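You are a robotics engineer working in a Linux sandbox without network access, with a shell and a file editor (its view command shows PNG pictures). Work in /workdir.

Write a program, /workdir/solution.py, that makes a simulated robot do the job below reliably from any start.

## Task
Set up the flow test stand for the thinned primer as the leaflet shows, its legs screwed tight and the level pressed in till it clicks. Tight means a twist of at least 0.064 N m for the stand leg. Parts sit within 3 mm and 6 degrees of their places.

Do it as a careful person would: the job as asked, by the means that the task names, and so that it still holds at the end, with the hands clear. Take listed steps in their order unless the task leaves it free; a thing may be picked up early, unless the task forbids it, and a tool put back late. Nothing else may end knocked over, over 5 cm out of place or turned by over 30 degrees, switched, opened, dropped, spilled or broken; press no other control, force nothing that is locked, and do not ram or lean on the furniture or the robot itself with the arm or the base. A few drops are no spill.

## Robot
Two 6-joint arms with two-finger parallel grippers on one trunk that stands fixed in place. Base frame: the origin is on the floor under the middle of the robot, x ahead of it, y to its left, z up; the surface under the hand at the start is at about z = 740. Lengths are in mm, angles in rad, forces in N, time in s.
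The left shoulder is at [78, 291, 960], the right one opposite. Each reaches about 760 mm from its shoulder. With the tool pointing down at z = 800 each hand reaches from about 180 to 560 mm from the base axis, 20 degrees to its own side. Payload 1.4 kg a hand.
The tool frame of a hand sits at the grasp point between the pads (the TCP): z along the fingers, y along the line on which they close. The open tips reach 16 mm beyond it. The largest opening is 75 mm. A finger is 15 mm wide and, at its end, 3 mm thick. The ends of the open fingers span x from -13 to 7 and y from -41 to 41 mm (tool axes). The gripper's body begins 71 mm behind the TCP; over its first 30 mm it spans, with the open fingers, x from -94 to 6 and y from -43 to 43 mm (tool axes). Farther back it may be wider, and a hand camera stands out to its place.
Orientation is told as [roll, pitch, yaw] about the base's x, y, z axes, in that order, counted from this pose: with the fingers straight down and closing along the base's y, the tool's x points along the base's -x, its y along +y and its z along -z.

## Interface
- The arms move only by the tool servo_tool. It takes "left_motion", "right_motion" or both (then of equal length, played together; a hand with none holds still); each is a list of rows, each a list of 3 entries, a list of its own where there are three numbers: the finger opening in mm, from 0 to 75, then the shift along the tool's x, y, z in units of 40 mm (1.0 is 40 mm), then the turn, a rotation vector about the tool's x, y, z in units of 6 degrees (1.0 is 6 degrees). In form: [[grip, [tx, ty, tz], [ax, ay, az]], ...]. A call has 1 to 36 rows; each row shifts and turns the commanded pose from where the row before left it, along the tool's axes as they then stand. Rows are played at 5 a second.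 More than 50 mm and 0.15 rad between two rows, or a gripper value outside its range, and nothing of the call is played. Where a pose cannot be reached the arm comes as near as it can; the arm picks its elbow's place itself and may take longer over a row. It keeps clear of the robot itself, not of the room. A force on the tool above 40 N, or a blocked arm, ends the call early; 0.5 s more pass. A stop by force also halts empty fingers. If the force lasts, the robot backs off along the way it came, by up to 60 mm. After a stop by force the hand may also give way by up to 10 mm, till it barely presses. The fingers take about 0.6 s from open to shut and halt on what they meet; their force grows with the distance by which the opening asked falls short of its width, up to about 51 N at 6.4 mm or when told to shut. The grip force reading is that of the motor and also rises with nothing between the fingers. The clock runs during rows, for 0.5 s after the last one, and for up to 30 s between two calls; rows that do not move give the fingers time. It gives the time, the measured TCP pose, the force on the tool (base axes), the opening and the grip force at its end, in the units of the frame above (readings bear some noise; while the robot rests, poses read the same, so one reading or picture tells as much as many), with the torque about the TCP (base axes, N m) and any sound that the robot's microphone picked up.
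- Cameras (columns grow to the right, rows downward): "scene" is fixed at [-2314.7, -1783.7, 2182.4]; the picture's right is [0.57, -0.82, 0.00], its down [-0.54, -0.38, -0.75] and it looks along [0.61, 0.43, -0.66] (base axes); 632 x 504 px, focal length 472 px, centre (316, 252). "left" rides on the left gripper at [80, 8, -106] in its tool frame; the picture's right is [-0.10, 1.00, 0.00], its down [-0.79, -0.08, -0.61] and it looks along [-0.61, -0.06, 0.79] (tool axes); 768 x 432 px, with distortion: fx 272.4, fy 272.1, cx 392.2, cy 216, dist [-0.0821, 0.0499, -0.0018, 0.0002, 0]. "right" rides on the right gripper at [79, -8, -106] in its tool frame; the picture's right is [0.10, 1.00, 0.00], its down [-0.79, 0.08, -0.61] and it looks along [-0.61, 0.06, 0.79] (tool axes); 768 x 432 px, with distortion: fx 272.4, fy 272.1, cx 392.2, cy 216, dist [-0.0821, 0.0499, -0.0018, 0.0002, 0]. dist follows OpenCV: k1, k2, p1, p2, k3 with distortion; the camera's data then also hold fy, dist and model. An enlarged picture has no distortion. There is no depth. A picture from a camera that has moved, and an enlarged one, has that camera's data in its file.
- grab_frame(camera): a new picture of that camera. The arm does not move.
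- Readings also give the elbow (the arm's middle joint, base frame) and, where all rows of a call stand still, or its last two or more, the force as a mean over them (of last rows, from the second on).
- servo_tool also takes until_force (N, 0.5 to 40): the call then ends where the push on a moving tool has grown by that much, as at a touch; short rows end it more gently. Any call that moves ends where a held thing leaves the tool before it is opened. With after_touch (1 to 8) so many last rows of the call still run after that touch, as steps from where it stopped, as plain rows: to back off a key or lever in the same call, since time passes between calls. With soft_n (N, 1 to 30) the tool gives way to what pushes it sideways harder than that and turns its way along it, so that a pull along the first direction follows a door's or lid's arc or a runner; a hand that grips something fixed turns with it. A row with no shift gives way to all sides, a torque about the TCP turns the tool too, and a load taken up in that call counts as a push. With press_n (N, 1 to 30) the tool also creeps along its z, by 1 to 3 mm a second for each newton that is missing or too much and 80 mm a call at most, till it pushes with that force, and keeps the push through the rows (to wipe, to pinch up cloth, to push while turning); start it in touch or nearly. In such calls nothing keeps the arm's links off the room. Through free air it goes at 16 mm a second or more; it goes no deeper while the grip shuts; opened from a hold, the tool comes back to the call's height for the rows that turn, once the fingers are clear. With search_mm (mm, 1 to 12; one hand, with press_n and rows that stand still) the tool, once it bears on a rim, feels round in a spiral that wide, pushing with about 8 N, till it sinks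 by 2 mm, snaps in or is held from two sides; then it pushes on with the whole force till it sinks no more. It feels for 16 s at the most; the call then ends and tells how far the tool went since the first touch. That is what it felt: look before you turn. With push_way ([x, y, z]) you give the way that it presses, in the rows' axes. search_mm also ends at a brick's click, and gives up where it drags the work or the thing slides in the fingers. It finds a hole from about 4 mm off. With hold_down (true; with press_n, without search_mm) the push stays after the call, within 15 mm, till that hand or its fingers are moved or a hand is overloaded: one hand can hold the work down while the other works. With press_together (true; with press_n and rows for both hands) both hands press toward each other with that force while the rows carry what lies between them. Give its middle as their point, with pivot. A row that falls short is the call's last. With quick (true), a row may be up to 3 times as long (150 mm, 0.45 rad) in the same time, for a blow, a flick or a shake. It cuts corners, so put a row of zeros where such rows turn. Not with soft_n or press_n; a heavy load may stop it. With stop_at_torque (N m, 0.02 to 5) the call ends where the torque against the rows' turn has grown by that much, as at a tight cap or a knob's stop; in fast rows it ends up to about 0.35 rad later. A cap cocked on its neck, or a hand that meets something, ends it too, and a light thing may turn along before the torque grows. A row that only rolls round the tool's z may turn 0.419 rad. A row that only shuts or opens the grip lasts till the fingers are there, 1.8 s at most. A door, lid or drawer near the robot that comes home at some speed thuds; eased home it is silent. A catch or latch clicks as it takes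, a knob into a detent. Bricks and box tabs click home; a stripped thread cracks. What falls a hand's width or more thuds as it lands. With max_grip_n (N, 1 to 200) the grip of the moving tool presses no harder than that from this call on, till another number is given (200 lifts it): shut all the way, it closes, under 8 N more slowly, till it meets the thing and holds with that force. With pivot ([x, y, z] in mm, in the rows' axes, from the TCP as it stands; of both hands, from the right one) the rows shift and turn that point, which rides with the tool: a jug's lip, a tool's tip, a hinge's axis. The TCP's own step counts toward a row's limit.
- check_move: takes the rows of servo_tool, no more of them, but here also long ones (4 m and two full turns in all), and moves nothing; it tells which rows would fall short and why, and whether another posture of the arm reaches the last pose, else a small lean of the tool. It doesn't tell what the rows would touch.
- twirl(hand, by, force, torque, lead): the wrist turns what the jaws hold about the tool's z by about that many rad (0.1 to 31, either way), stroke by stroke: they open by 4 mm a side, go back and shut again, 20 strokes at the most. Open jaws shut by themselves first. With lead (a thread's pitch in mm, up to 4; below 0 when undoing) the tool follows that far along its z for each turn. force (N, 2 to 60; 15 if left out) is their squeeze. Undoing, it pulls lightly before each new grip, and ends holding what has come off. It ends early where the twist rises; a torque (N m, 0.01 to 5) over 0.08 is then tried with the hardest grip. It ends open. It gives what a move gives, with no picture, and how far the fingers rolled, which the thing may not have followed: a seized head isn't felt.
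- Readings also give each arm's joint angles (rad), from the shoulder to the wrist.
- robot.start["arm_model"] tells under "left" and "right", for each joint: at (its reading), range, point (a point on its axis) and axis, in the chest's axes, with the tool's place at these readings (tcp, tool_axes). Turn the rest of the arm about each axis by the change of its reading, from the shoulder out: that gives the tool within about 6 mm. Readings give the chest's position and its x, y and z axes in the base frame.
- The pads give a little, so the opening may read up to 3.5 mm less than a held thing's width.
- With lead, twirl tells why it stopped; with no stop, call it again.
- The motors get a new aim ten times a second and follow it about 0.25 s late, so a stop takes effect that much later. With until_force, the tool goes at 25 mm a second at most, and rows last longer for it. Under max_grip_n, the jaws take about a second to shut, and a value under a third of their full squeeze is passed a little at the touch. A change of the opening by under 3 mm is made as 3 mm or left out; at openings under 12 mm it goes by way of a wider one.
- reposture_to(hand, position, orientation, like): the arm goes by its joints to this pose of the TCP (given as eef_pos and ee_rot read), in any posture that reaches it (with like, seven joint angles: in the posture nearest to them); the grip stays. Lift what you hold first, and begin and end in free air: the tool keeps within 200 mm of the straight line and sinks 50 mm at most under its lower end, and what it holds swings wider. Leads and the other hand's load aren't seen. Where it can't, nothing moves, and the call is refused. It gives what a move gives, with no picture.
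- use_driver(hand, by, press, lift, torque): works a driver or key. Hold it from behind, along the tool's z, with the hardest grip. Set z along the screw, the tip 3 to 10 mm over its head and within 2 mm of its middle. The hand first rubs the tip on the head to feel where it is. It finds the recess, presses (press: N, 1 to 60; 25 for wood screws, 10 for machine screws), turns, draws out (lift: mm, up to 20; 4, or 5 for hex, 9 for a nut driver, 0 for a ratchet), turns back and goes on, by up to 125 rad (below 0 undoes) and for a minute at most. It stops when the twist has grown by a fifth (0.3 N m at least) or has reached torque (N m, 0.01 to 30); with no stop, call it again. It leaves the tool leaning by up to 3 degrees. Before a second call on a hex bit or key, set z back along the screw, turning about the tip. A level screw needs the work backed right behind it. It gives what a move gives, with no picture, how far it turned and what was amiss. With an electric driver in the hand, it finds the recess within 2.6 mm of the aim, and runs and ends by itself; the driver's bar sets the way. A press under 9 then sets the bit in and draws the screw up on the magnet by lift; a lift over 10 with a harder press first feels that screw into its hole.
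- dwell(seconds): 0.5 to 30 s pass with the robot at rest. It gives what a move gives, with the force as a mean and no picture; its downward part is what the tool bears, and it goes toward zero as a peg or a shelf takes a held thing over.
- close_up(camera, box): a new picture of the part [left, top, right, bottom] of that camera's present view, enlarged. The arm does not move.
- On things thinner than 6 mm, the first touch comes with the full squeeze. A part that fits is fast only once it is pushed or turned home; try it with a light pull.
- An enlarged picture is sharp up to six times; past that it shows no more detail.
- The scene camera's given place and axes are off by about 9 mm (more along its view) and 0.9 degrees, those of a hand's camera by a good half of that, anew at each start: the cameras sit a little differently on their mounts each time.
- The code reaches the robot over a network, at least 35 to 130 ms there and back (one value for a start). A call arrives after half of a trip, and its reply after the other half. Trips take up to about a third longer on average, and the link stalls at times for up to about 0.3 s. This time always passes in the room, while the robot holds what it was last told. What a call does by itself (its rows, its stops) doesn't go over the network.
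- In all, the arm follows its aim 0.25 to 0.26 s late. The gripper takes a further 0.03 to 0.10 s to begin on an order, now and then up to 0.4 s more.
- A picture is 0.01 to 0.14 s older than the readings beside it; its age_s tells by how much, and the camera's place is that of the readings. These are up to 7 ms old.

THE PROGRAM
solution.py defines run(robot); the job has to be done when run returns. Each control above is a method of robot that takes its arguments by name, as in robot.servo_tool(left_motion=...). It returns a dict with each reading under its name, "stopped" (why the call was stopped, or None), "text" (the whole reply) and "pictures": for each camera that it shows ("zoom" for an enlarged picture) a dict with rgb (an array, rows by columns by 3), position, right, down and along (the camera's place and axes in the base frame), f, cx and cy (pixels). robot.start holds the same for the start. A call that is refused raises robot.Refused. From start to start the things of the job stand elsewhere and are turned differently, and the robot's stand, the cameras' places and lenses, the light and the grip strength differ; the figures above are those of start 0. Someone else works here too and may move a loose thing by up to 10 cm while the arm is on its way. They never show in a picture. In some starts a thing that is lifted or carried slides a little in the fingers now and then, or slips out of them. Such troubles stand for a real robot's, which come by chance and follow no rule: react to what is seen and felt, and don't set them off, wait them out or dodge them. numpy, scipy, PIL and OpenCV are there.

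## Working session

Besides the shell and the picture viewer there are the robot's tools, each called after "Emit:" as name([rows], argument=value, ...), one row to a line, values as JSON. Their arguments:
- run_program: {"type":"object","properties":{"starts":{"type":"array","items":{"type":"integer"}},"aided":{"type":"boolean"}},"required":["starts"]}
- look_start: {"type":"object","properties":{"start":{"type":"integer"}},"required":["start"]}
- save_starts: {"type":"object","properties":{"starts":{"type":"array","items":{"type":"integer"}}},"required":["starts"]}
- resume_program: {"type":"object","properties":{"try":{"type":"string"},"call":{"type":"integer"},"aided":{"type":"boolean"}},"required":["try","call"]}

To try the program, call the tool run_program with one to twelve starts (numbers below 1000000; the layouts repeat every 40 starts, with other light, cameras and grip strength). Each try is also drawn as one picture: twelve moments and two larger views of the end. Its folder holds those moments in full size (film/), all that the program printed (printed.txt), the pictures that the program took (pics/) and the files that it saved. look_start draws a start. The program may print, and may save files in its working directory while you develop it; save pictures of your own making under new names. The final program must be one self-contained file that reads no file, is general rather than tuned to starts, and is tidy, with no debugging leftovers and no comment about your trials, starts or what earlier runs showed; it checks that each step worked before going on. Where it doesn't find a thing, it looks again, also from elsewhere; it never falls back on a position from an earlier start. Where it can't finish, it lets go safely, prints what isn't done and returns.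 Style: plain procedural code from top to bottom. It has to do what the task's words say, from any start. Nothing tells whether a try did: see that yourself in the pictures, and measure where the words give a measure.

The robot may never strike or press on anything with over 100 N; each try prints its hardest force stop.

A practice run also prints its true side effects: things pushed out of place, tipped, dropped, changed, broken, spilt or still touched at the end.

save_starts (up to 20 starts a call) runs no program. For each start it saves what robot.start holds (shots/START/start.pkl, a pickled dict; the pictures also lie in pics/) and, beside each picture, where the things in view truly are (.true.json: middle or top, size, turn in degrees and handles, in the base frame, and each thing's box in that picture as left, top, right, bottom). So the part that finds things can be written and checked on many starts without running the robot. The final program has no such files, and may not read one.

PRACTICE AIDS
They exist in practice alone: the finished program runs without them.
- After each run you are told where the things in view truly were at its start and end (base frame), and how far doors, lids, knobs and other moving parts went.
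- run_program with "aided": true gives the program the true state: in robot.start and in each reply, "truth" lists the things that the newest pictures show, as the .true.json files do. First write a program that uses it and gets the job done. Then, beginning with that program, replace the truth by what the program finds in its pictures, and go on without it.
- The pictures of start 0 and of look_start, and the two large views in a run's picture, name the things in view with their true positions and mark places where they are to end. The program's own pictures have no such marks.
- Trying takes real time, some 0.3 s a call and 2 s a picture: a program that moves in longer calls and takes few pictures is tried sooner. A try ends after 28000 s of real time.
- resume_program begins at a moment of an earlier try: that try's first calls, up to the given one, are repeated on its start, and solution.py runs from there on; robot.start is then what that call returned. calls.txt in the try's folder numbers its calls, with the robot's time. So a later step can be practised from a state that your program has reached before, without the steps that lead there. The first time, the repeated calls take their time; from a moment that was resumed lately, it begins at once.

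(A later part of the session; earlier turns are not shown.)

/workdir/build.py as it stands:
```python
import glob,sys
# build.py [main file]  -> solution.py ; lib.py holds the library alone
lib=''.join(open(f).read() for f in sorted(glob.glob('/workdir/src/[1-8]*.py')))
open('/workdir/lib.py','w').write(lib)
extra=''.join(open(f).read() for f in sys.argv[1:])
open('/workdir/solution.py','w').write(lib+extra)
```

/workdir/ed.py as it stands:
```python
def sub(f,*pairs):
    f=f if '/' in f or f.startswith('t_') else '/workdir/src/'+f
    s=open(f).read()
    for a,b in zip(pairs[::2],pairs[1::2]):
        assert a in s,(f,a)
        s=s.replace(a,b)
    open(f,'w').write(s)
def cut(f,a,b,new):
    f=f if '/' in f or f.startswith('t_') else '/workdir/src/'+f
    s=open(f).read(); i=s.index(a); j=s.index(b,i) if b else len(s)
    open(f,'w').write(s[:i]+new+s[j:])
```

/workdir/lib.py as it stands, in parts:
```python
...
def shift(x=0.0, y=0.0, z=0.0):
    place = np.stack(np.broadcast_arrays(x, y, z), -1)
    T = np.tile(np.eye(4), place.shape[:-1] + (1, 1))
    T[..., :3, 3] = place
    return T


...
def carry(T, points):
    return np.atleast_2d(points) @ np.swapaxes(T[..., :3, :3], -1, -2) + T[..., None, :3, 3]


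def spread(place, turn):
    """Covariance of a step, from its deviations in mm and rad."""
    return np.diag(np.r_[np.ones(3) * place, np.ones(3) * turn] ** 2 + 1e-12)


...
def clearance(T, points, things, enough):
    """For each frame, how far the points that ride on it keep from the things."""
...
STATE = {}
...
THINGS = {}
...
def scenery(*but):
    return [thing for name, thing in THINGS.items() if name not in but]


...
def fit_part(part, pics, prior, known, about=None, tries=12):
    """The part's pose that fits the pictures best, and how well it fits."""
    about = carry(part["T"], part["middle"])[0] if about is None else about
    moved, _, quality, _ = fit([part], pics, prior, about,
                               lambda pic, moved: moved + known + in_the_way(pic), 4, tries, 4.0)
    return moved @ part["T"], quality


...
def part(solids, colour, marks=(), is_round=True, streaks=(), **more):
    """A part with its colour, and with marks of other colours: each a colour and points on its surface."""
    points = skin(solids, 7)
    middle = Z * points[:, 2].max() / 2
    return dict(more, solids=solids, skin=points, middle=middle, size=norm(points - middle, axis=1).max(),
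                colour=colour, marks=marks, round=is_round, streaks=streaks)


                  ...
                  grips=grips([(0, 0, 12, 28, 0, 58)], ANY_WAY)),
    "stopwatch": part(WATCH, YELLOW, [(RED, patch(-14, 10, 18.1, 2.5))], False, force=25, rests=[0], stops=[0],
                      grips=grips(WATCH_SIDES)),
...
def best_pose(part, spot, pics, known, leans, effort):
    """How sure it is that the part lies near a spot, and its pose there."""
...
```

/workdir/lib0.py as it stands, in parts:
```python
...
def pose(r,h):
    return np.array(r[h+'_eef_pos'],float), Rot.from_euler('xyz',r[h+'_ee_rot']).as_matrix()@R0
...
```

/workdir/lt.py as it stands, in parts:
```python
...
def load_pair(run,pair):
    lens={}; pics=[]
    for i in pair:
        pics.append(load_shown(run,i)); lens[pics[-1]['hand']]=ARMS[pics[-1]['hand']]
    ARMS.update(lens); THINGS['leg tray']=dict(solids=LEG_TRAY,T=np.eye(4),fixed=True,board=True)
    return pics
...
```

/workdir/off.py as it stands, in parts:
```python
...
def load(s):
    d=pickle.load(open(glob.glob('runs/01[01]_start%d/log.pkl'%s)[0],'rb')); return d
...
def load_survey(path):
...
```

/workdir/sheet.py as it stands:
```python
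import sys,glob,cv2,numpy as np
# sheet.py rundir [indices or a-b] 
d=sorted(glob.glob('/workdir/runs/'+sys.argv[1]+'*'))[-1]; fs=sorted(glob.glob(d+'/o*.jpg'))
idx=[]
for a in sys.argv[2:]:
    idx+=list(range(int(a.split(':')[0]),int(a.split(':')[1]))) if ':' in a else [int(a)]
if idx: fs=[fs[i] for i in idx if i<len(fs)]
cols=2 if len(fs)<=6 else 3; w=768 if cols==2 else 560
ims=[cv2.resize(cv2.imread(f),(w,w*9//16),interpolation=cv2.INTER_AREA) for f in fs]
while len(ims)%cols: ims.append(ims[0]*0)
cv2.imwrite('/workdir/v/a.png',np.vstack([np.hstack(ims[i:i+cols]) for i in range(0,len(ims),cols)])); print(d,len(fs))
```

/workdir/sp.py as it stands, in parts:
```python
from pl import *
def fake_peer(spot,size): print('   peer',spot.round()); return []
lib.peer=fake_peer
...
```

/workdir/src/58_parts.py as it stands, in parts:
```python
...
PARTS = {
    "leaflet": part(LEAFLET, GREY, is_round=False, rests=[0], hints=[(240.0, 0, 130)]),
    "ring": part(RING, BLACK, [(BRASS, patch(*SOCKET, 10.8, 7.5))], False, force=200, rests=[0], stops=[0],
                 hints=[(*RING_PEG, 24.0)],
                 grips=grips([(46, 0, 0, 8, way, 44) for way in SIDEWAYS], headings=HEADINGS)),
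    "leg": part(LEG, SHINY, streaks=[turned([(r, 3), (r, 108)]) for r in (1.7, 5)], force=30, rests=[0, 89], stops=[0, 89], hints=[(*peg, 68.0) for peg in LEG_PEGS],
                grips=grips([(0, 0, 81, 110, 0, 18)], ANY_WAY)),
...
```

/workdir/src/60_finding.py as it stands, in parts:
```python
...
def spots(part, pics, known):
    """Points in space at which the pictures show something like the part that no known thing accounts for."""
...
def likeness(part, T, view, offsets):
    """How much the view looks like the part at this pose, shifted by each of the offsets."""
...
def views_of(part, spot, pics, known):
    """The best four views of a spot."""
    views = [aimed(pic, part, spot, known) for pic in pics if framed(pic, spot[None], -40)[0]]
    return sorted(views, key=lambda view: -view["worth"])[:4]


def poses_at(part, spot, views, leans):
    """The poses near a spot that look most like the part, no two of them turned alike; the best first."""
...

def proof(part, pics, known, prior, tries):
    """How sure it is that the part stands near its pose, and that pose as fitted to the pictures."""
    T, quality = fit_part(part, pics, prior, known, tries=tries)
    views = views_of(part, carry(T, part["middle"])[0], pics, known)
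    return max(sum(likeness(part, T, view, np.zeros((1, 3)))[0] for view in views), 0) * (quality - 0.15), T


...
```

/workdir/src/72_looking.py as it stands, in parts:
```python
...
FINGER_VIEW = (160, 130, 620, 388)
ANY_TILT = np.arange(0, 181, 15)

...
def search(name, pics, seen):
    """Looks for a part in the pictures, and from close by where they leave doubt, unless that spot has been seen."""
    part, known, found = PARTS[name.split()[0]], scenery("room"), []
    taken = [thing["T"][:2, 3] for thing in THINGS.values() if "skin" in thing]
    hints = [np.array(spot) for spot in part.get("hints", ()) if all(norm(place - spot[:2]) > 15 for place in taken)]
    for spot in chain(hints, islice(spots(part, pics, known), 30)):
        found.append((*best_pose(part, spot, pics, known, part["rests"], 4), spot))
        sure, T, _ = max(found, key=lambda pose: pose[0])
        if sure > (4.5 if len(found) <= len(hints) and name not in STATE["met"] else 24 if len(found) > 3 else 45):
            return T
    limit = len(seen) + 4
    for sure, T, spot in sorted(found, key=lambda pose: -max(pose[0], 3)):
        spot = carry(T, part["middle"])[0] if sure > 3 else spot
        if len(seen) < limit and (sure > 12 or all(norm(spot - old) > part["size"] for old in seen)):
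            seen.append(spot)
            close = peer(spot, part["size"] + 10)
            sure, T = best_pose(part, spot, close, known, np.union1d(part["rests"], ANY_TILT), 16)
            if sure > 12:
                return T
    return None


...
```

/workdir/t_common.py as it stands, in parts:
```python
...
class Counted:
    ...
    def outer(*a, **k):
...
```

```bash
cd /workdir; cat > tmp_a.py <<'EOF'
from ed import *
sub('72_looking.py','np.arange(0, 181, 15)','np.arange(0, 181, 10)')
sub('58_parts.py','rests=[0, 89], stops=[0, 89]','rests=[0, 9, 89], stops=[0, 89]')
EOF
python3 tmp_a.py; python3 build.py; cat > /tmp/q.py <<'EOF'
import sys; sys.path.insert(0,'/workdir')
from lt import *
P=PARTS['leg']
TT=pickle.load(open('/tmp/legtruth.pkl','rb'))
for run in sys.argv[1:]:
    spots_=[np.array([float(x) for x in re.findall(r'-?\d+\.',l.split(']')[0])]) for l in open('runs/%s/log.txt'%run) if l.strip().startswith('peer')]
    tags=[pickle.load(open(f,'rb'))[0] for f in sorted(glob.glob('runs/%s/shown*.pkl'%run))]
    idx=[i for i,t in enumerate(tags) if t=='peer']; out=[]
    for i,j in zip(idx[:70:2],idx[1:70:2]):
        pics=load_pair(run,[i,j]); known=scenery('room')
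        # spot = where the views aim
        A=np.zeros((3,3)); b=np.zeros(3)
        for p in pics:
            d=p['cam'][:3,:3]@np.r_[(p['size']/2-p['middle'])/p['f'],1]; d/=norm(d); M=np.eye(3)-np.outer(d,d); A+=M; b+=M@p['cam'][:3,3]
        x=np.linalg.solve(A,b); spot=min(spots_,key=lambda s:norm(s-x))
        sure,T=best_pose(P,spot,pics,known,np.union1d(P['rests'],ANY_TILT),16)
        q=fit_part(dict(P,T=T),pics,spread(.3,.003),known,tries=1)[1]
        err=norm((T-TT[run])[:3,3])+norm(carry(T,(0,0,124))-carry(TT[run],(0,0,124))); dist=norm(spot-carry(TT[run],P['middle']))
        out.append('%s%.0f/%.2f'%('*' if err<8 else '~(%d)'%dist if dist<70 else '',sure,q))
    print(run,' '.join(out),flush=True)
EOF
(python3 /tmp/q.py 043_start5 043_start17 > /tmp/a.txt &  python3 /tmp/q.py 043_start18 041_start0 > /tmp/b.txt; wait); cat /tmp/a.txt /tmp/b.txt
```

```text
043_start5 7/0.43 3/0.25 *12/0.43 2/0.24 ~(63)2/0.22 2/0.25 3/0.27 1/0.20 3/0.25 2/0.22 1/0.20 1/0.22 2/0.23 3/0.27 2/0.25 7/0.33 8/0.44 5/0.38 *18/0.56 2/0.25 2/0.25 ~(63)2/0.21 3/0.25 3/0.27 0/0.21 6/0.31 2/0.26 0/0.18 0/0.17 2/0.24 2/0.22 11/0.52 3/0.22 *20/0.50 1/0.23
043_start17 ~(1)8/0.38 3/0.28 0/0.15 1/0.17 1/0.19 2/0.27 2/0.25 ~(1)11/0.36 2/0.21 0/0.17 -0/0.10 1/0.19 4/0.23 1/0.20 1/0.19 *9/0.47 1/0.21 0/0.15 3/0.32 1/0.22 0/0.17 2/0.21 1/0.20 1/0.19 -0/0.03 6/0.28 -0/0.04 -0/0.05 3/0.24 ~(8)8/0.30 1/0.17 4/0.25 ~(1)6/0.30 1/0.20 1/0.20
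043_start18 6/0.32 3/0.26 3/0.27 ~(24)11/0.39 6/0.32 0/0.17 ~(69)3/0.25 4/0.29 3/0.27 2/0.22 1/0.19 2/0.21 5/0.29 3/0.24 1/0.21 0/0.16 6/0.30 2/0.24 *16/0.46 5/0.32 3/0.26 0/0.17 1/0.20 ~(67)2/0.23 3/0.29 1/0.18 2/0.23 2/0.27 1/0.25 2/0.21 3/0.26 1/0.19 5/0.29 *20/0.50 2/0.22
041_start0 4/0.29 1/0.21 3/0.28 3/0.24 4/0.27 1/0.22 4/0.25 6/0.30 1/0.19 3/0.25 6/0.33 3/0.26 4/0.28 4/0.28 2/0.21 4/0.25 5/0.30 1/0.21 3/0.27 6/0.31 1/0.21 2/0.23 3/0.23 3/0.25 2/0.20 3/0.28 2/0.22 5/0.27 1/0.22 5/0.27 3/0.28 2/0.25 4/0.29 1/0.22 3/0.24
```

```bash
cd /workdir; cat > tmp_a.py <<'EOF'
from ed import *
cut('60_finding.py','def proof(',None,'''def proof(part, pics, known, tries):
    """How sure it is that the part stands near its pose, and that pose as fitted to the pictures."""
    T, quality = fit_part(part, pics, spread(max(part["size"] / 20, 2), 0.1), known, tries=tries)
    if clearance(T[None], part["middle"][None], known, 1)[0] < 0:
        return 0.0, T
    alike = sum(likeness(part, T, view, np.zeros((1, 3)))[0]
                for view in views_of(part, carry(T, part["middle"])[0], pics, known))
    return max(alike, 0) * (quality - 0.15) * (1.6 if part["streaks"] else 1), T


def best_pose(part, spot, pics, known, leans, effort):
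    """How sure it is that the part lies near a spot, and its pose there."""
    views = views_of(part, spot, pics, known)
    poses = poses_at(part, spot, views, leans) if views else []
    found = [proof(dict(part, T=T), pics, known, effort + 2) for merit, T in poses[:effort]
             if merit > max(0.6 * poses[0][0], 5)]
    for _ in range(effort // 3 if found else 0):
        found.append(proof(dict(part, T=max(found, key=lambda pose: pose[0])[1]), pics, known, effort + 2))
    return max(found, key=lambda pose: pose[0], default=(0.0, shift(*spot)))
''')
EOF
python3 tmp_a.py; python3 build.py; cat > ls_.py <<'EOF'
from lt import *
P=PARTS['leg']
TT=pickle.load(open('/tmp/legtruth.pkl','rb'))
for run in sys.argv[1:]:
  for f in sorted(glob.glob('runs/%s/survey_*.pkl'%run),key=lambda f:int(f.split('_')[-1][:-4]))[:3]:
    pics=load_survey(f[5:]); out=[]; t=time.time()
    for n in [n for n in THINGS if n.startswith('leg ') and n!='leg tray' and norm((THINGS[n]['T']-TT[run])[:2,3])<12 or n=={'043_start5':'leg 2','043_start18':'leg 1','041_start0':'leg 1'}.get(run)]: del THINGS[n]
    known=scenery('room')
    taken = [thing["T"][:2, 3] for thing in THINGS.values() if "skin" in thing]
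    hints = [np.array(spot) for spot in P.get("hints", ()) if all(norm(place - spot[:2]) > 15 for place in taken)]
    for spot in chain(hints,islice(spots(P,pics,known),24)):
        sure,T=best_pose(P,spot,pics,known,P['rests'],4)
        err=norm((T-TT[run])[:3,3])+norm(carry(T,(0,0,124))-carry(TT[run],(0,0,124))); dist=norm(carry(T,P['middle'])-carry(TT[run],P['middle']))
        out.append('%s%.0f'%('*' if err<8 else '~' if dist<25 else '',sure))
    print(run,len(hints),' '.join(out),'%.0fs'%(time.time()-t),flush=True)
EOF
(python3 ls_.py 043_start5 043_start17 > /tmp/a.txt &  python3 ls_.py 043_start18 041_start0 > /tmp/b.txt; wait); cat /tmp/a.txt /tmp/b.txt
```

```text
043_start5 2 -0 6 ~16 ~16 6 -0 1 4 1 5 -0 12 0 7 -0 4 5 2 3 -0 11 0 16 0 9 ~14 49s
043_start5 2 0 2 ~16 ~17 8 10 7 11 -0 10 2 0 4 5 14 0 5 7 0 13 ~17 -0 2 4 6 0 48s
043_start5 2 2 4 *21 *21 3 13 4 12 2 3 -2 4 3 14 4 12 7 5 4 -0 7 2 ~16 -0 0 5 48s
043_start17 1 *37 -1 2 -2 2 2 2 2 0 0 1 0 0 2 -1 1 -0 0 2 0 3 -1 -0 2 -0 40s
043_start17 1 *34 0 2 0 1 0 4 1 0 0 0 2 0 0 -1 4 0 -1 -2 0 -0 2 -0 1 0 41s
043_start17 1 *44 1 0 3 3 2 0 1 4 0 -1 6 1 4 2 -1 0 3 9 4 0 0 1 0 1 43s
043_start18 1 ~4 ~16 6 4 -0 8 -0 24 12 ~16 3 0 9 0 -0 1 -0 29 ~9 1 0 -0 0 1 8 48s
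043_start18 1 4 ~19 8 ~10 0 13 26 -0 6 -0 -0 24 9 10 0 3 9 11 ~12 3 ~19 -0 6 1 18 46s
043_start18 1 2 *17 8 -0 ~5 4 8 0 ~15 28 32 0 8 8 -0 10 13 2 0 6 4 0 0 1 *17 46s
041_start0 1 0 1 10 22 11 7 6 8 6 5 0 7 2 5 *52 1 4 12 *48 12 3 5 1 6 0 49s
041_start0 1 0 11 10 19 7 8 7 6 6 9 4 8 11 7 5 5 *52 1 0 5 *54 -0 2 6 6 52s
041_start0 1 -0 8 9 8 5 8 8 12 8 7 8 0 6 *51 0 5 3 1 13 6 6 6 1 0 *54 49s
```

```bash
cd /workdir; cat > tmp_a.py <<'EOF'
from ed import *
sub('60_finding.py','''max(alike, 0) * (quality - 0.15) * (1.6 if part["streaks"] else 1), T''','''max(alike, 0) * (3 * (quality - 0.25) if part["streaks"] else quality - 0.15), T''')
sub('72_looking.py',
'''        if sure > (4.5 if len(found) <= len(hints) and name not in STATE["met"] else 24 if len(found) > 3 else 45):''',
'''        if name not in STATE["met"] and sure > (4.5 if len(found) <= len(hints) else 24 if len(found) > 3 else 45):''',
'''(sure > 12 or all(norm(spot - old) > part["size"] for old in seen))''','''all(norm(spot - old) > part["size"] / 2 + 5 for old in seen)''')
EOF
python3 tmp_a.py; python3 build.py; sed -i 's/\[:3\]:/[:2]:/' ls_.py
(python3 ls_.py 043_start5 043_start17 > /tmp/a.txt &  python3 ls_.py 043_start18 041_start0 > /tmp/b.txt; wait); cat /tmp/a.txt /tmp/b.txt; sed -i 's/def fake_peer(spot,size)/def fake_peer(spot,size,*a)/; s/STATE\[.whim.\]=0; t=time/STATE["whim"]=0; STATE["met"]=set(); t=time/' sp.py; (python3 sp.py 0 1 2 3 4 5 6 7 8 9 44 48 > /tmp/a.txt & python3 sp.py 10 11 12 13 14 15 16 17 18 19 54 57 > /tmp/b.txt; wait); cat /tmp/a.txt /tmp/b.txt | sed 's/stopwatch/w/; s/leaflet/lf/; s/  */ /g' | cut -c1-220
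```

```text
043_start5 2 -0 -3 ~13 ~12 5 -0 -6 2 -4 1 -1 10 0 -5 -0 1 3 -1 -3 -0 11 0 10 0 0 ~10 51s
043_start5 2 -1 -2 ~12 ~12 1 4 1 10 -0 2 -0 -1 3 -4 1 6 -2 2 0 10 ~13 -0 -2 2 -6 -0 49s
043_start17 1 *38 -0 -2 -14 -1 -3 0 -4 -0 -0 0 -0 0 0 -7 -2 -23 0 -3 0 2 -26 -0 -3 0 39s
043_start17 1 *38 -2 -0 0 -4 -0 -0 -3 0 0 0 -3 -0 0 -5 -4 0 -18 -25 0 -1 -3 -0 -5 -0 39s
043_start18 1 -2 ~9 -4 -0 -0 5 0 29 6 ~9 0 0 6 -0 -0 -0 -0 36 ~6 -0 0 -0 0 -3 1 50s
043_start18 1 -2 ~5 1 ~15 0 7 30 -6 0 -0 -0 28 2 6 0 -5 4 8 ~5 -1 ~15 -0 -2 -1 13 48s
041_start0 1 -0 -2 10 2 1 0 -5 -2 -5 4 0 7 1 -8 *72 -4 -6 7 *66 0 -6 -1 -0 -10 -1 47s
041_start0 1 -0 1 -4 7 3 -4 -6 -4 0 3 0 4 11 1 -9 1 *72 -2 -0 -9 *74 -0 1 -7 -8 48s
Still running in the background as job /tmp/bash_jobs.1000/ee62cd57e012 (pid 8769).
```

```bash
tail -n +9 /tmp/bash_jobs.1000/ee62cd57e012/stdout | cut -c1-170; cd /workdir; python3 sheet.py 043_start18 3 4; W=150 ./lg 043_start12 | grep -n -A42 "take level" | head -64
```

```text
0 23s lf 24 [242. 93. 133.] | sieve 70 t12 | w 98 | ring 104 | leg 1 77 | leg 2 73 | leg 3 58 | beaker 49 | cup 50 | level 82 
1 48s lf 22 [264. -77. 133.] | sieve 58 t12 | w 87 | ring 89 | leg 1 78 | leg 2 78 | leg 3 69 | beaker 33,-0,0,0 | cup 3,1,0,-0,1,3,0,38 | level 77 
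2 36s lf 24 [263. -2. 133.] | sieve 80 | w 79 | ring 84 | leg 1 76 | leg 2 76 | leg 3 65 | beaker 29,14,12,0 | cup 58 | level 33,36,13,5 t4
3 36s lf 23 [ 242. -110. 133.] | sieve 81 | w 73 | ring 88 | leg 1 55 | leg 2 46 | leg 3 38 | beaker 7,60 | cup 45,-0,1,45 | level 71 
 peer [-156. 210. 9.]
 peer [ -70. -239. 16.]
 peer [ -93. -229. 28.]
 peer [ -76. -217. 28.]
4 74s lf 22 [214. -89. 133.] | sieve 58 | w 73 | ring 82 | leg 1 71 | leg 2 74 | leg 3 69 | beaker 40,10,-0,8 | cup 40,40,0,8 | level 4,0,3,2,0,0,0,1,0,0,7,0,0,-0,-0,0,1,
5 30s lf 23 [ 219. -113. 133.] | sieve 59 | w 76 | ring 76 | leg 1 62 | leg 2 32 | leg 3 7 [ 1. 3. -6.] | beaker 12,34,-0,10 | cup 63 | level 73 [ 67. -311. 11.]
6 30s lf 22 [292. 14. 133.] | sieve 66 | w 81 | ring 70 | leg 1 45 | leg 2 17 | leg 3 9 | beaker 37,10,10,-0 | cup 47 | level 36,35,9,0 
7 25s lf 23 [274. -91. 133.] | sieve 68 t12 | w 70 | ring 73 | leg 1 78 | leg 2 61 | leg 3 65 | beaker 43,16,18,-1 | cup 49 | level 64 
8 30s lf 22 [ 231. -124. 133.] | sieve 66 | w 80 | ring 81 | leg 1 69 | leg 2 37 | leg 3 40 | beaker 3,49 | cup 44,44,0,0 t82 | level 74 
 peer [-56. -3. 13.]
 peer [-150. 190. 68.]
 peer [-214. -156. 12.]
 peer [ 146. -252. 12.]
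9 83s lf 19 [279. 34. 133.] | sieve 60 | w 80 | ring 79 | leg 1 55 | leg 2 -2,28 | leg 3 -2,-2,-0,-5,7,-1,-5,-0,-8,-6,-15,-4,-2,-3,4,-6,-0,-2,0,2,0,-0,0,-6,-0,-2,0,0,-2,-
 peer [-155. 161. 9.]
 peer [ 45. 121. 7.]
 peer [ -6. 248. 10.]
 peer [-155. 206. 8.]
44 73s lf 20 [214. -89. 133.] | sieve 65 | w 83 | ring 89 | leg 1 79 | leg 2 82 | leg 3 68 | beaker 43,11,-1,-0 | cup 40,-0,1,-0 | level 4,4,0,7,0,0,0,-0,0,0,4,0,2,0,2,0,
48 26s lf 23 [ 231. -124. 133.] | sieve 74 | w 90 | ring 78 | leg 1 75 | leg 2 45 | leg 3 47 | beaker 3,43,0,0 | cup 41,41,0,0 t82 | level 75 
10 37s lf 21 [274. 46. 133.] | sieve 65 | w 76 | ring 78 | leg 1 75 | leg 2 27 | leg 3 13 | beaker 60 | cup 36,36,-1,-1 | level 41,13,42,41 
11 25s lf 25 [ 244. -102. 133.] | sieve 82 | w 90 | ring 89 | leg 1 52 | leg 2 28 | leg 3 41 | beaker 10,47 | cup 58 | level 84 
12 43s lf 22 [ 260. -109. 133.] | sieve 44,44,44,0 t12 | w 70 | ring 67 | leg 1 61 | leg 2 56 | leg 3 51 | beaker 27,13,-1,-1 | cup 28,0,2,28 | level 36,35,0,0 
13 36s lf 22 [238. 24. 133.] | sieve 64 | w 0,49 | ring 65 | leg 1 67 | leg 2 61 | leg 3 47 | beaker 9,51 | cup 56 | level 30,31,13,-0 [ 186. -253. 11.]
 peer [120. 48. 8.]
 peer [-69. 181. 10.]
 peer [ -64. -229. 28.]
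 peer [ -81. -223. 28.]
14 66s lf 24 [ 273. -114. 133.] | sieve 64 | w 80 | ring 88 | leg 1 61 | leg 2 51 | leg 3 54 | beaker -0,47 | cup 35,7,-0,34 t82 | level 21,0,0,0,0,4,0,-0,0,0,1,1,21,5,0,
15 28s lf 24 [284. 13. 133.] | sieve 81 | w 91 | ring 76 | leg 1 91 | leg 2 73 | leg 3 81 | beaker 42,12,-0,-1 | cup 65 | level 47 
16 37s lf 24 [253. -21. 133.] | sieve 47 | w 71 | ring 67 | leg 1 83 | leg 2 59 | leg 3 76 | beaker 28,0,0,0 | cup 25,5,0,-0 t43 | level 58 
17 45s lf 20 [283. -16. 133.] | sieve 66 | w 60 | ring 66 | leg 1 71 | leg 2 57 | leg 3 35 | beaker 4,32,1,2 | cup 30,1,30,0 t48 | level 36,36,3,1 
18 30s lf 21 [274. -64. 133.] | sieve 80 | w 83 | ring 75 | leg 1 44 | leg 2 29 | leg 3 43 | beaker 1,49 | cup 35,34,6,2 t48 | level 56 
19 34s lf 21 [273. -82. 133.] | sieve 77 | w 69 | ring 72 | leg 1 65 | leg 2 59 | leg 3 63 | beaker 10,27,-1,10 | cup 60 | level 30,10,29,0 t4
54 32s lf 25 [ 273. -114. 133.] | sieve 67 | w 90 | ring 95 | leg 1 72 | leg 2 58 | leg 3 43 | beaker 1,50 | cup 39,39,0,-0 t82 | level 28,15,0,0 t176
57 41s lf 22 [283. -16. 133.] | sieve 85 | w 73 | ring 92 | leg 1 83 | leg 2 95 | leg 3 86 | beaker 33,2,1,0 | cup 15,40,1,1 t48 | level 45 
/workdir/runs/043_start18 2
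83:  take level right 22 p30 h-14 grip at [-5. 1. 26.] final c446 t841
84-    poor fit level 0.01 (-89.1 -338.8 0.2 t0 h-0) pic 26
85-   TROUBLE in inspect the level is not where it should be c450 t848 
86-free_hands c450 t848
87-find_all c450 t848
88- gone: level
89- search level (-166.5 -341.4 21.3 t179 h180) 6s
90-placed: ['stopwatch', 'ring', 'leg 1', 'leg 2', 'leg 3', 'beaker']
91-== checkpoint found c472 t881
92:  take level right 22 p-20 h14 grip at [-2. 1. 0.] VIA c474 t894
93-   inspect level [0.67 0.66] (-167.1 -341.7 21.0 t180 h-180) moved [-0.5 -0.2 -0. 0. -0. 0. ] pic 29
94-  took F [ 0.1 0.1 -1.8] M [-0.04 -0.02 0.03] lean [ 2. -15. -5. 5. 4. 2.] gap 20.8 27N
95-   put (-194.9 1.5 17.1 t110 h-158) p49 h60 c485 t917
96-   held level 0.54 moved [-1.3 -0. 1.7 -0.3 0.4 -0.1] (-196.1 0.7 39.6 t111 h-156) pic 30
97-   held level 0.54 moved [-1.6 0.1 1.4 -0.1 2.2 -0. ] (-193.5 3.6 20.6 t112 h-155) pic 31
98-   sink -0.03 in 2 [ 1.1 0.5 -0. -0.6 0.5 0.2] F [-0.1 0.4 0.2] M [-0.01 0.02 0.01] lean [-2. 11. 7. -1. -7. -2.] gap 20.8 26N
99-  inspect level [0.4 0.35] (-197.2 -2.6 17.6 t112 h-119) moved [ -3.9 -4.3 0.3 -8.1 -11.5 6.8] pic 32
100-== checkpoint level c508 t943
101:  take level left 22 p-22 h61 grip at [-10. 0. 14.] final c509 t947
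102-    poor fit level 0.24 (-200.0 -6.1 17.1 t112 h-120) pic 33
103-   TROUBLE in inspect the level is not where it should be c513 t952 
104-free_hands c513 t952
105-find_all c513 t952
106- gone: level
107-  peer [-194. 4. 11.] c535 t985
108- search level (-199.0 -5.2 11.7 t91 h-119) 31s
109-placed: ['stopwatch', 'ring', 'leg 1', 'leg 2', 'leg 3', 'beaker']
110-== checkpoint found c545 t1030
111:  take level right 22 p0 h61 grip at [-10. 0. 14.] final c546 t1035
112-   inspect level [0.52 0.47] (-198.6 -4.7 11.0 t90 h-119) moved [ 0.5 0.6 -0. -0. 0. -0.2] pic 38
113-  took F [ 0.3 -0.7 -0.5] M [-0.01 -0.01 0. ] lean [ 3. -21. 0. -1. -5. 0.] gap 20.8 21N
114-   put (-48.0 0.0 127.0 t0 h-15) p89 h-15 c558 t1056
115-   held level 0.57 moved [-1.2 0.1 1.1 -0. 1.1 -0.8] (-47.2 -2.8 160.8 t2 h-15) pic 39
116-   held level 0.55 moved [10.5 0.1 2.3 -0. -0.6 -0.1] (-45.4 -0.5 126.6 t1 h-15) pic 40
117-   sink -0.77 in 5 [ 0.1 0.2 -0.8 0. -0.1 0.2] F [ 0.7 -1. 0.3] M [-0.01 0. -0.01] lean [ 4. 12. -6. -3. 4. 13.] gap 20.8 21N
118-  inspect level [0.47 0.28] (-44.8 0.4 125.2 t3 h-0) moved [ 3.2 0.4 -0.3 0.3 -3.5 0. ] pic 41
119-== checkpoint level c579 t1082
120-== checkpoint level c579 t1082
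121- press_level c579 t1082
122-   poor fit level 0.18 (-48.5 1.0 124.8 t1 h0) pic 42
123-  TROUBLE in inspect the level is not where it should be c584 t1091 
124-free_hands c584 t1091
125-find_all c584 t1091
126-  peer [-48. 1. 135.] c606 t1122
127- gone: level
128-  peer [-145. 143. 9.] c616 t1138
129-  peer [-132. 152. 9.] c625 t1173
130-  peer [-12. 154. 12.] c634 t1188
131-  peer [ 17. 154. 12.] c643 t1205
132- search level None 29s
133-  peer [ 41. 233. 11.] c674 t1251
134-  peer [ 17. 224. 12.] c684 t1293
135-  peer [-18. 224. 12.] c693 t1310
136-  peer [ 35. 160. 12.] c702 t1325
137- search level None 33s
138-  peer [ 6. 218. 28.] c731 t1368
139-  peer [ -70. -234. 28.] c741 t1412
140-  peer [ -6. 171. 48.] c750 t1428
141-  peer [ 23. 212. 28.] c759 t1443
142- search level None 34s
143-  peer [-29. 166. 48.] c786 t1485
144-  peer [-29. 148. 12.] c796 t1528
145-  peer [ -6. 212. 12.] c805 t1546
146-  peer [-47. 171. 48.] c814 t1562
```

View /workdir/v/a.png

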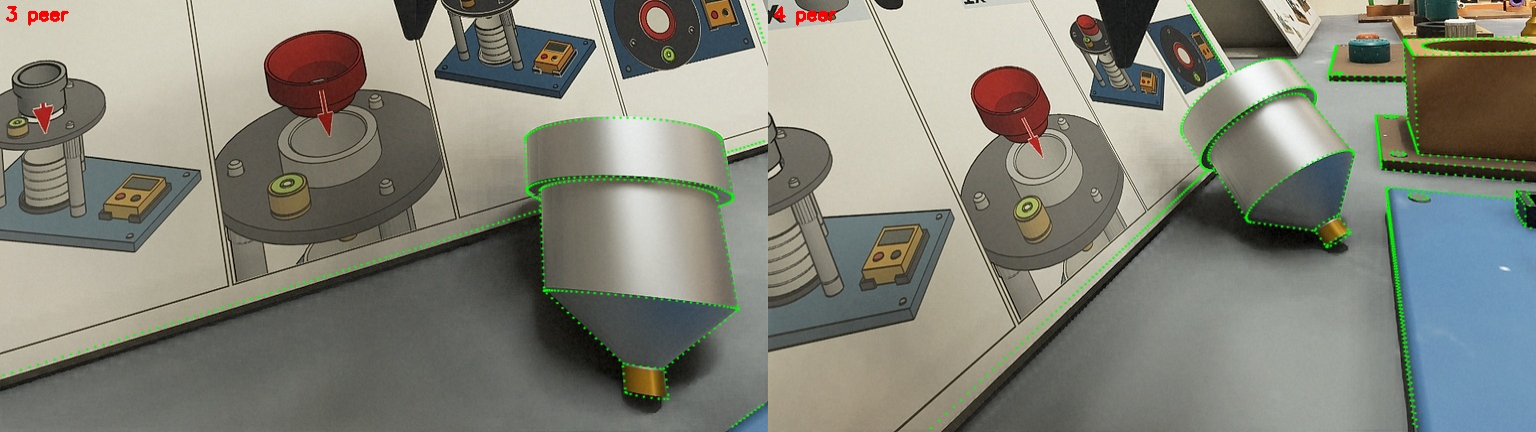

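```bash
cd /workdir; python3 sheet.py 043_start12 26 39 40 41 42 43; for s in 9 14 19; do W=150 ./lg 043_start$s | grep -A26 -m1 "take level"| grep -v "^==\|bear\|placed:"; done
```

```text
/workdir/runs/043_start12 6
  take level left 22 p-19 h-119 grip at [-1. -2. 25.] final c436 t796
   inspect level [0.58 0.56] (-105.1 2.2 0.0 t0 h0) moved [-0. -0.8 -0. -0. 0. 0. ] pic 31
  TROUBLE in take the fingers missed the level c446 t814 
free_hands c446 t814
 back_out left [-16. 27. 45. -4. -7. -3.] [30.]
find_all c449 t821
 gone: level
 search level (-96.8 81.3 20.9 t177 h180) 3s
  take level left 22 p-29 h45 grip at [-2. 2. 1.] VIA c473 t864
   inspect level [0.69 0.61] (-96.8 81.7 21.0 t180 h-180) moved [-0.1 0.1 0. -0. -0. 0. ] pic 34
  took F [ 0.9 0. -0.8] M [ 0.05 0. -0.01] lean [ -1. -13. -11. 13. -5. -0.] gap 20.7 21N
   put (-154.9 -61.5 17.1 t110 h49) p40 h-59 c485 t889
   held level 0.53 moved [-0.5 -0.3 5.8 0.2 -1.9 0.1] (-154.5 -64.7 36.8 t109 h48) pic 35
   held level 0.56 moved [ 0.1 0. -0.1 -0.1 -0.2 -0. ] (-153.7 -63.1 22.6 t109 h48) pic 36
   sink -1.35 in 2 [ 0. 0.7 -1.4 0.4 0.4 0.1] F [-0.3 0.6 1.1] M [ 0.02 -0.03 0.01] lean [ 3. 14. -3. -9. 4. 8.] gap 20.7 22N
   poor fit level 0.23 (-154.9 -60.3 14.2 t109 h47) pic 37
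  TROUBLE in inspect the level is not where it should be c502 t910 
free_hands c502 t910
find_all c502 t910
 gone: level
 search level (-159.3 -51.8 10.6 t90 h120) 5s
  take level left 22 p-9 h-59 grip at [-10. 0. 16.] final c526 t952
   inspect level [0.43 0.35] (-159.8 -51.9 11.0 t90 h120) moved [-0.5 -0.1 -0. 0. 0. -0.4] pic 40
  take level left 22 p-27 h89 grip at [0. 3. 1.] VIA c406 t770
   inspect level [0.6 0.53] (120.2 49.2 21.7 t175 h-178) moved [-0.9 -0.3 0.1 1. 0.4 2.3] pic 26
  took F [-0.5 0.8 -1.8] M [ 0.01 -0.01 -0.03] lean [ -3. -16. -15. 6. -3. 6.] gap 20.8 24N
   put (-154.9 -41.5 17.1 t110 h30) p39 h-60 c426 t806
   held level 0.53 moved [-3.2 -0.3 2.9 -0.7 3.7 -0.4] (-154.7 -43.2 39.0 t115 h31) pic 27
   held level 0.51 moved [ 0. -0. -0.1 -0.3 -0. -0.1] (-154.5 -42.4 22.2 t110 h30) pic 28
   sink -0.16 in 2 [ 0.7 -1. -0.2 0. 0. -0.1] F [-0.1 0.4 1.9] M [0. 0. 0.02] lean [-3. 15. 5. 0. 1. 6.] gap 20.8 24N
   poor fit level 0.19 (-158.8 -42.4 18.6 t116 h119) pic 29
  inspect level [0.38 0.19] (-158.8 -42.4 18.6 t116 h119) moved [ -4. 0.5 1.6 -36.5 74.5 34.3] pic 30
  take level right 22 p-25 h-61 grip at [-10. 0. 14.] final c447 t837
    poor fit level 0.14 (-158.3 -43.4 18.6 t116 h121) pic 31
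   TROUBLE in inspect the level is not where it should be c451 t843 
free_hands c451 t843
find_all c451 t843
 gone: level
 search level (-161.4 -36.8 10.1 t89 h-59) 6s
  take level left 22 p-9 h-58 grip at [-10. 0. 16.] final c475 t888
   inspect level [0.43 0.36] (-161.4 -36.7 11.0 t90 h119) moved [ 0.1 0.1 0. 0. 0. -2.5] pic 34
  took F [ 0.7 0. -1.2] M [-0.03 0.01 -0.03] lean [ 2. -18. -9. 5. 3. -4.] gap 20.8 25N
   put (-48.0 0.0 127.0 t0 h-15) p80 h-14 c491 t912
   held level 0.54 moved [-1.5 -0. 1.4 0. 0.9 -0. ] (-47.7 0.8 157.5 t2 h-15) pic 35
   held level 0.53 moved [-0. -0.1 0.2 0. -0. -0.1] (-47.9 -0.0 138.8 t0 h-15) pic 36
   sink 0.21 in 9 [ 0.6 -0.4 0.2 -0.3 0.2 0.1] F [0.4 0.1 1.9] M [-0.01 0.01 0.02] lean [ 3. 11. 10. 27. -7. 4.] gap 20.8 25N
  inspect level [0.36 0.56] (-46.3 -0.6 126.1 t1 h0) moved [ 1.7 -0.6 0.6 0.3 1.1 -0. ] pic 37
  take level left 23 p0 h80 grip at [-7. 0. 23.] VIA c32 t65
   inspect level [0.56 0.55] (126.0 -27.1 0.0 t0 h-0) moved [ 2.2 0.3 0. 0. -0. -0. ] pic 2
   TROUBLE in set_grip the left arm was stopped: stopped in row 2 (left hand): the held thing left the tool; the commanded pose is now the measured on
free_hands c46 t91
 back_out left [-3. -0. 36. 2. -6. -3.] [23.96]
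find_all c49 t97
 gone: level
  peer [138. -29. 11.] c71 t128
 search level (127.6 -27.4 3.0 t50 h0) 28s
 fetch level c82 t175
 TROUBLE in fetch no hand can get at the level c83 t185 
free_hands c83 t185
find_all c83 t185
 fetch level c105 t216
 TROUBLE in fetch no hand can get at the level c107 t226 
free_hands c107 t226
find_all c107 t226
 fetch level c129 t257
 TROUBLE in fetch no hand can get at the level c131 t268 
free_hands c131 t268
find_all c131 t268
```

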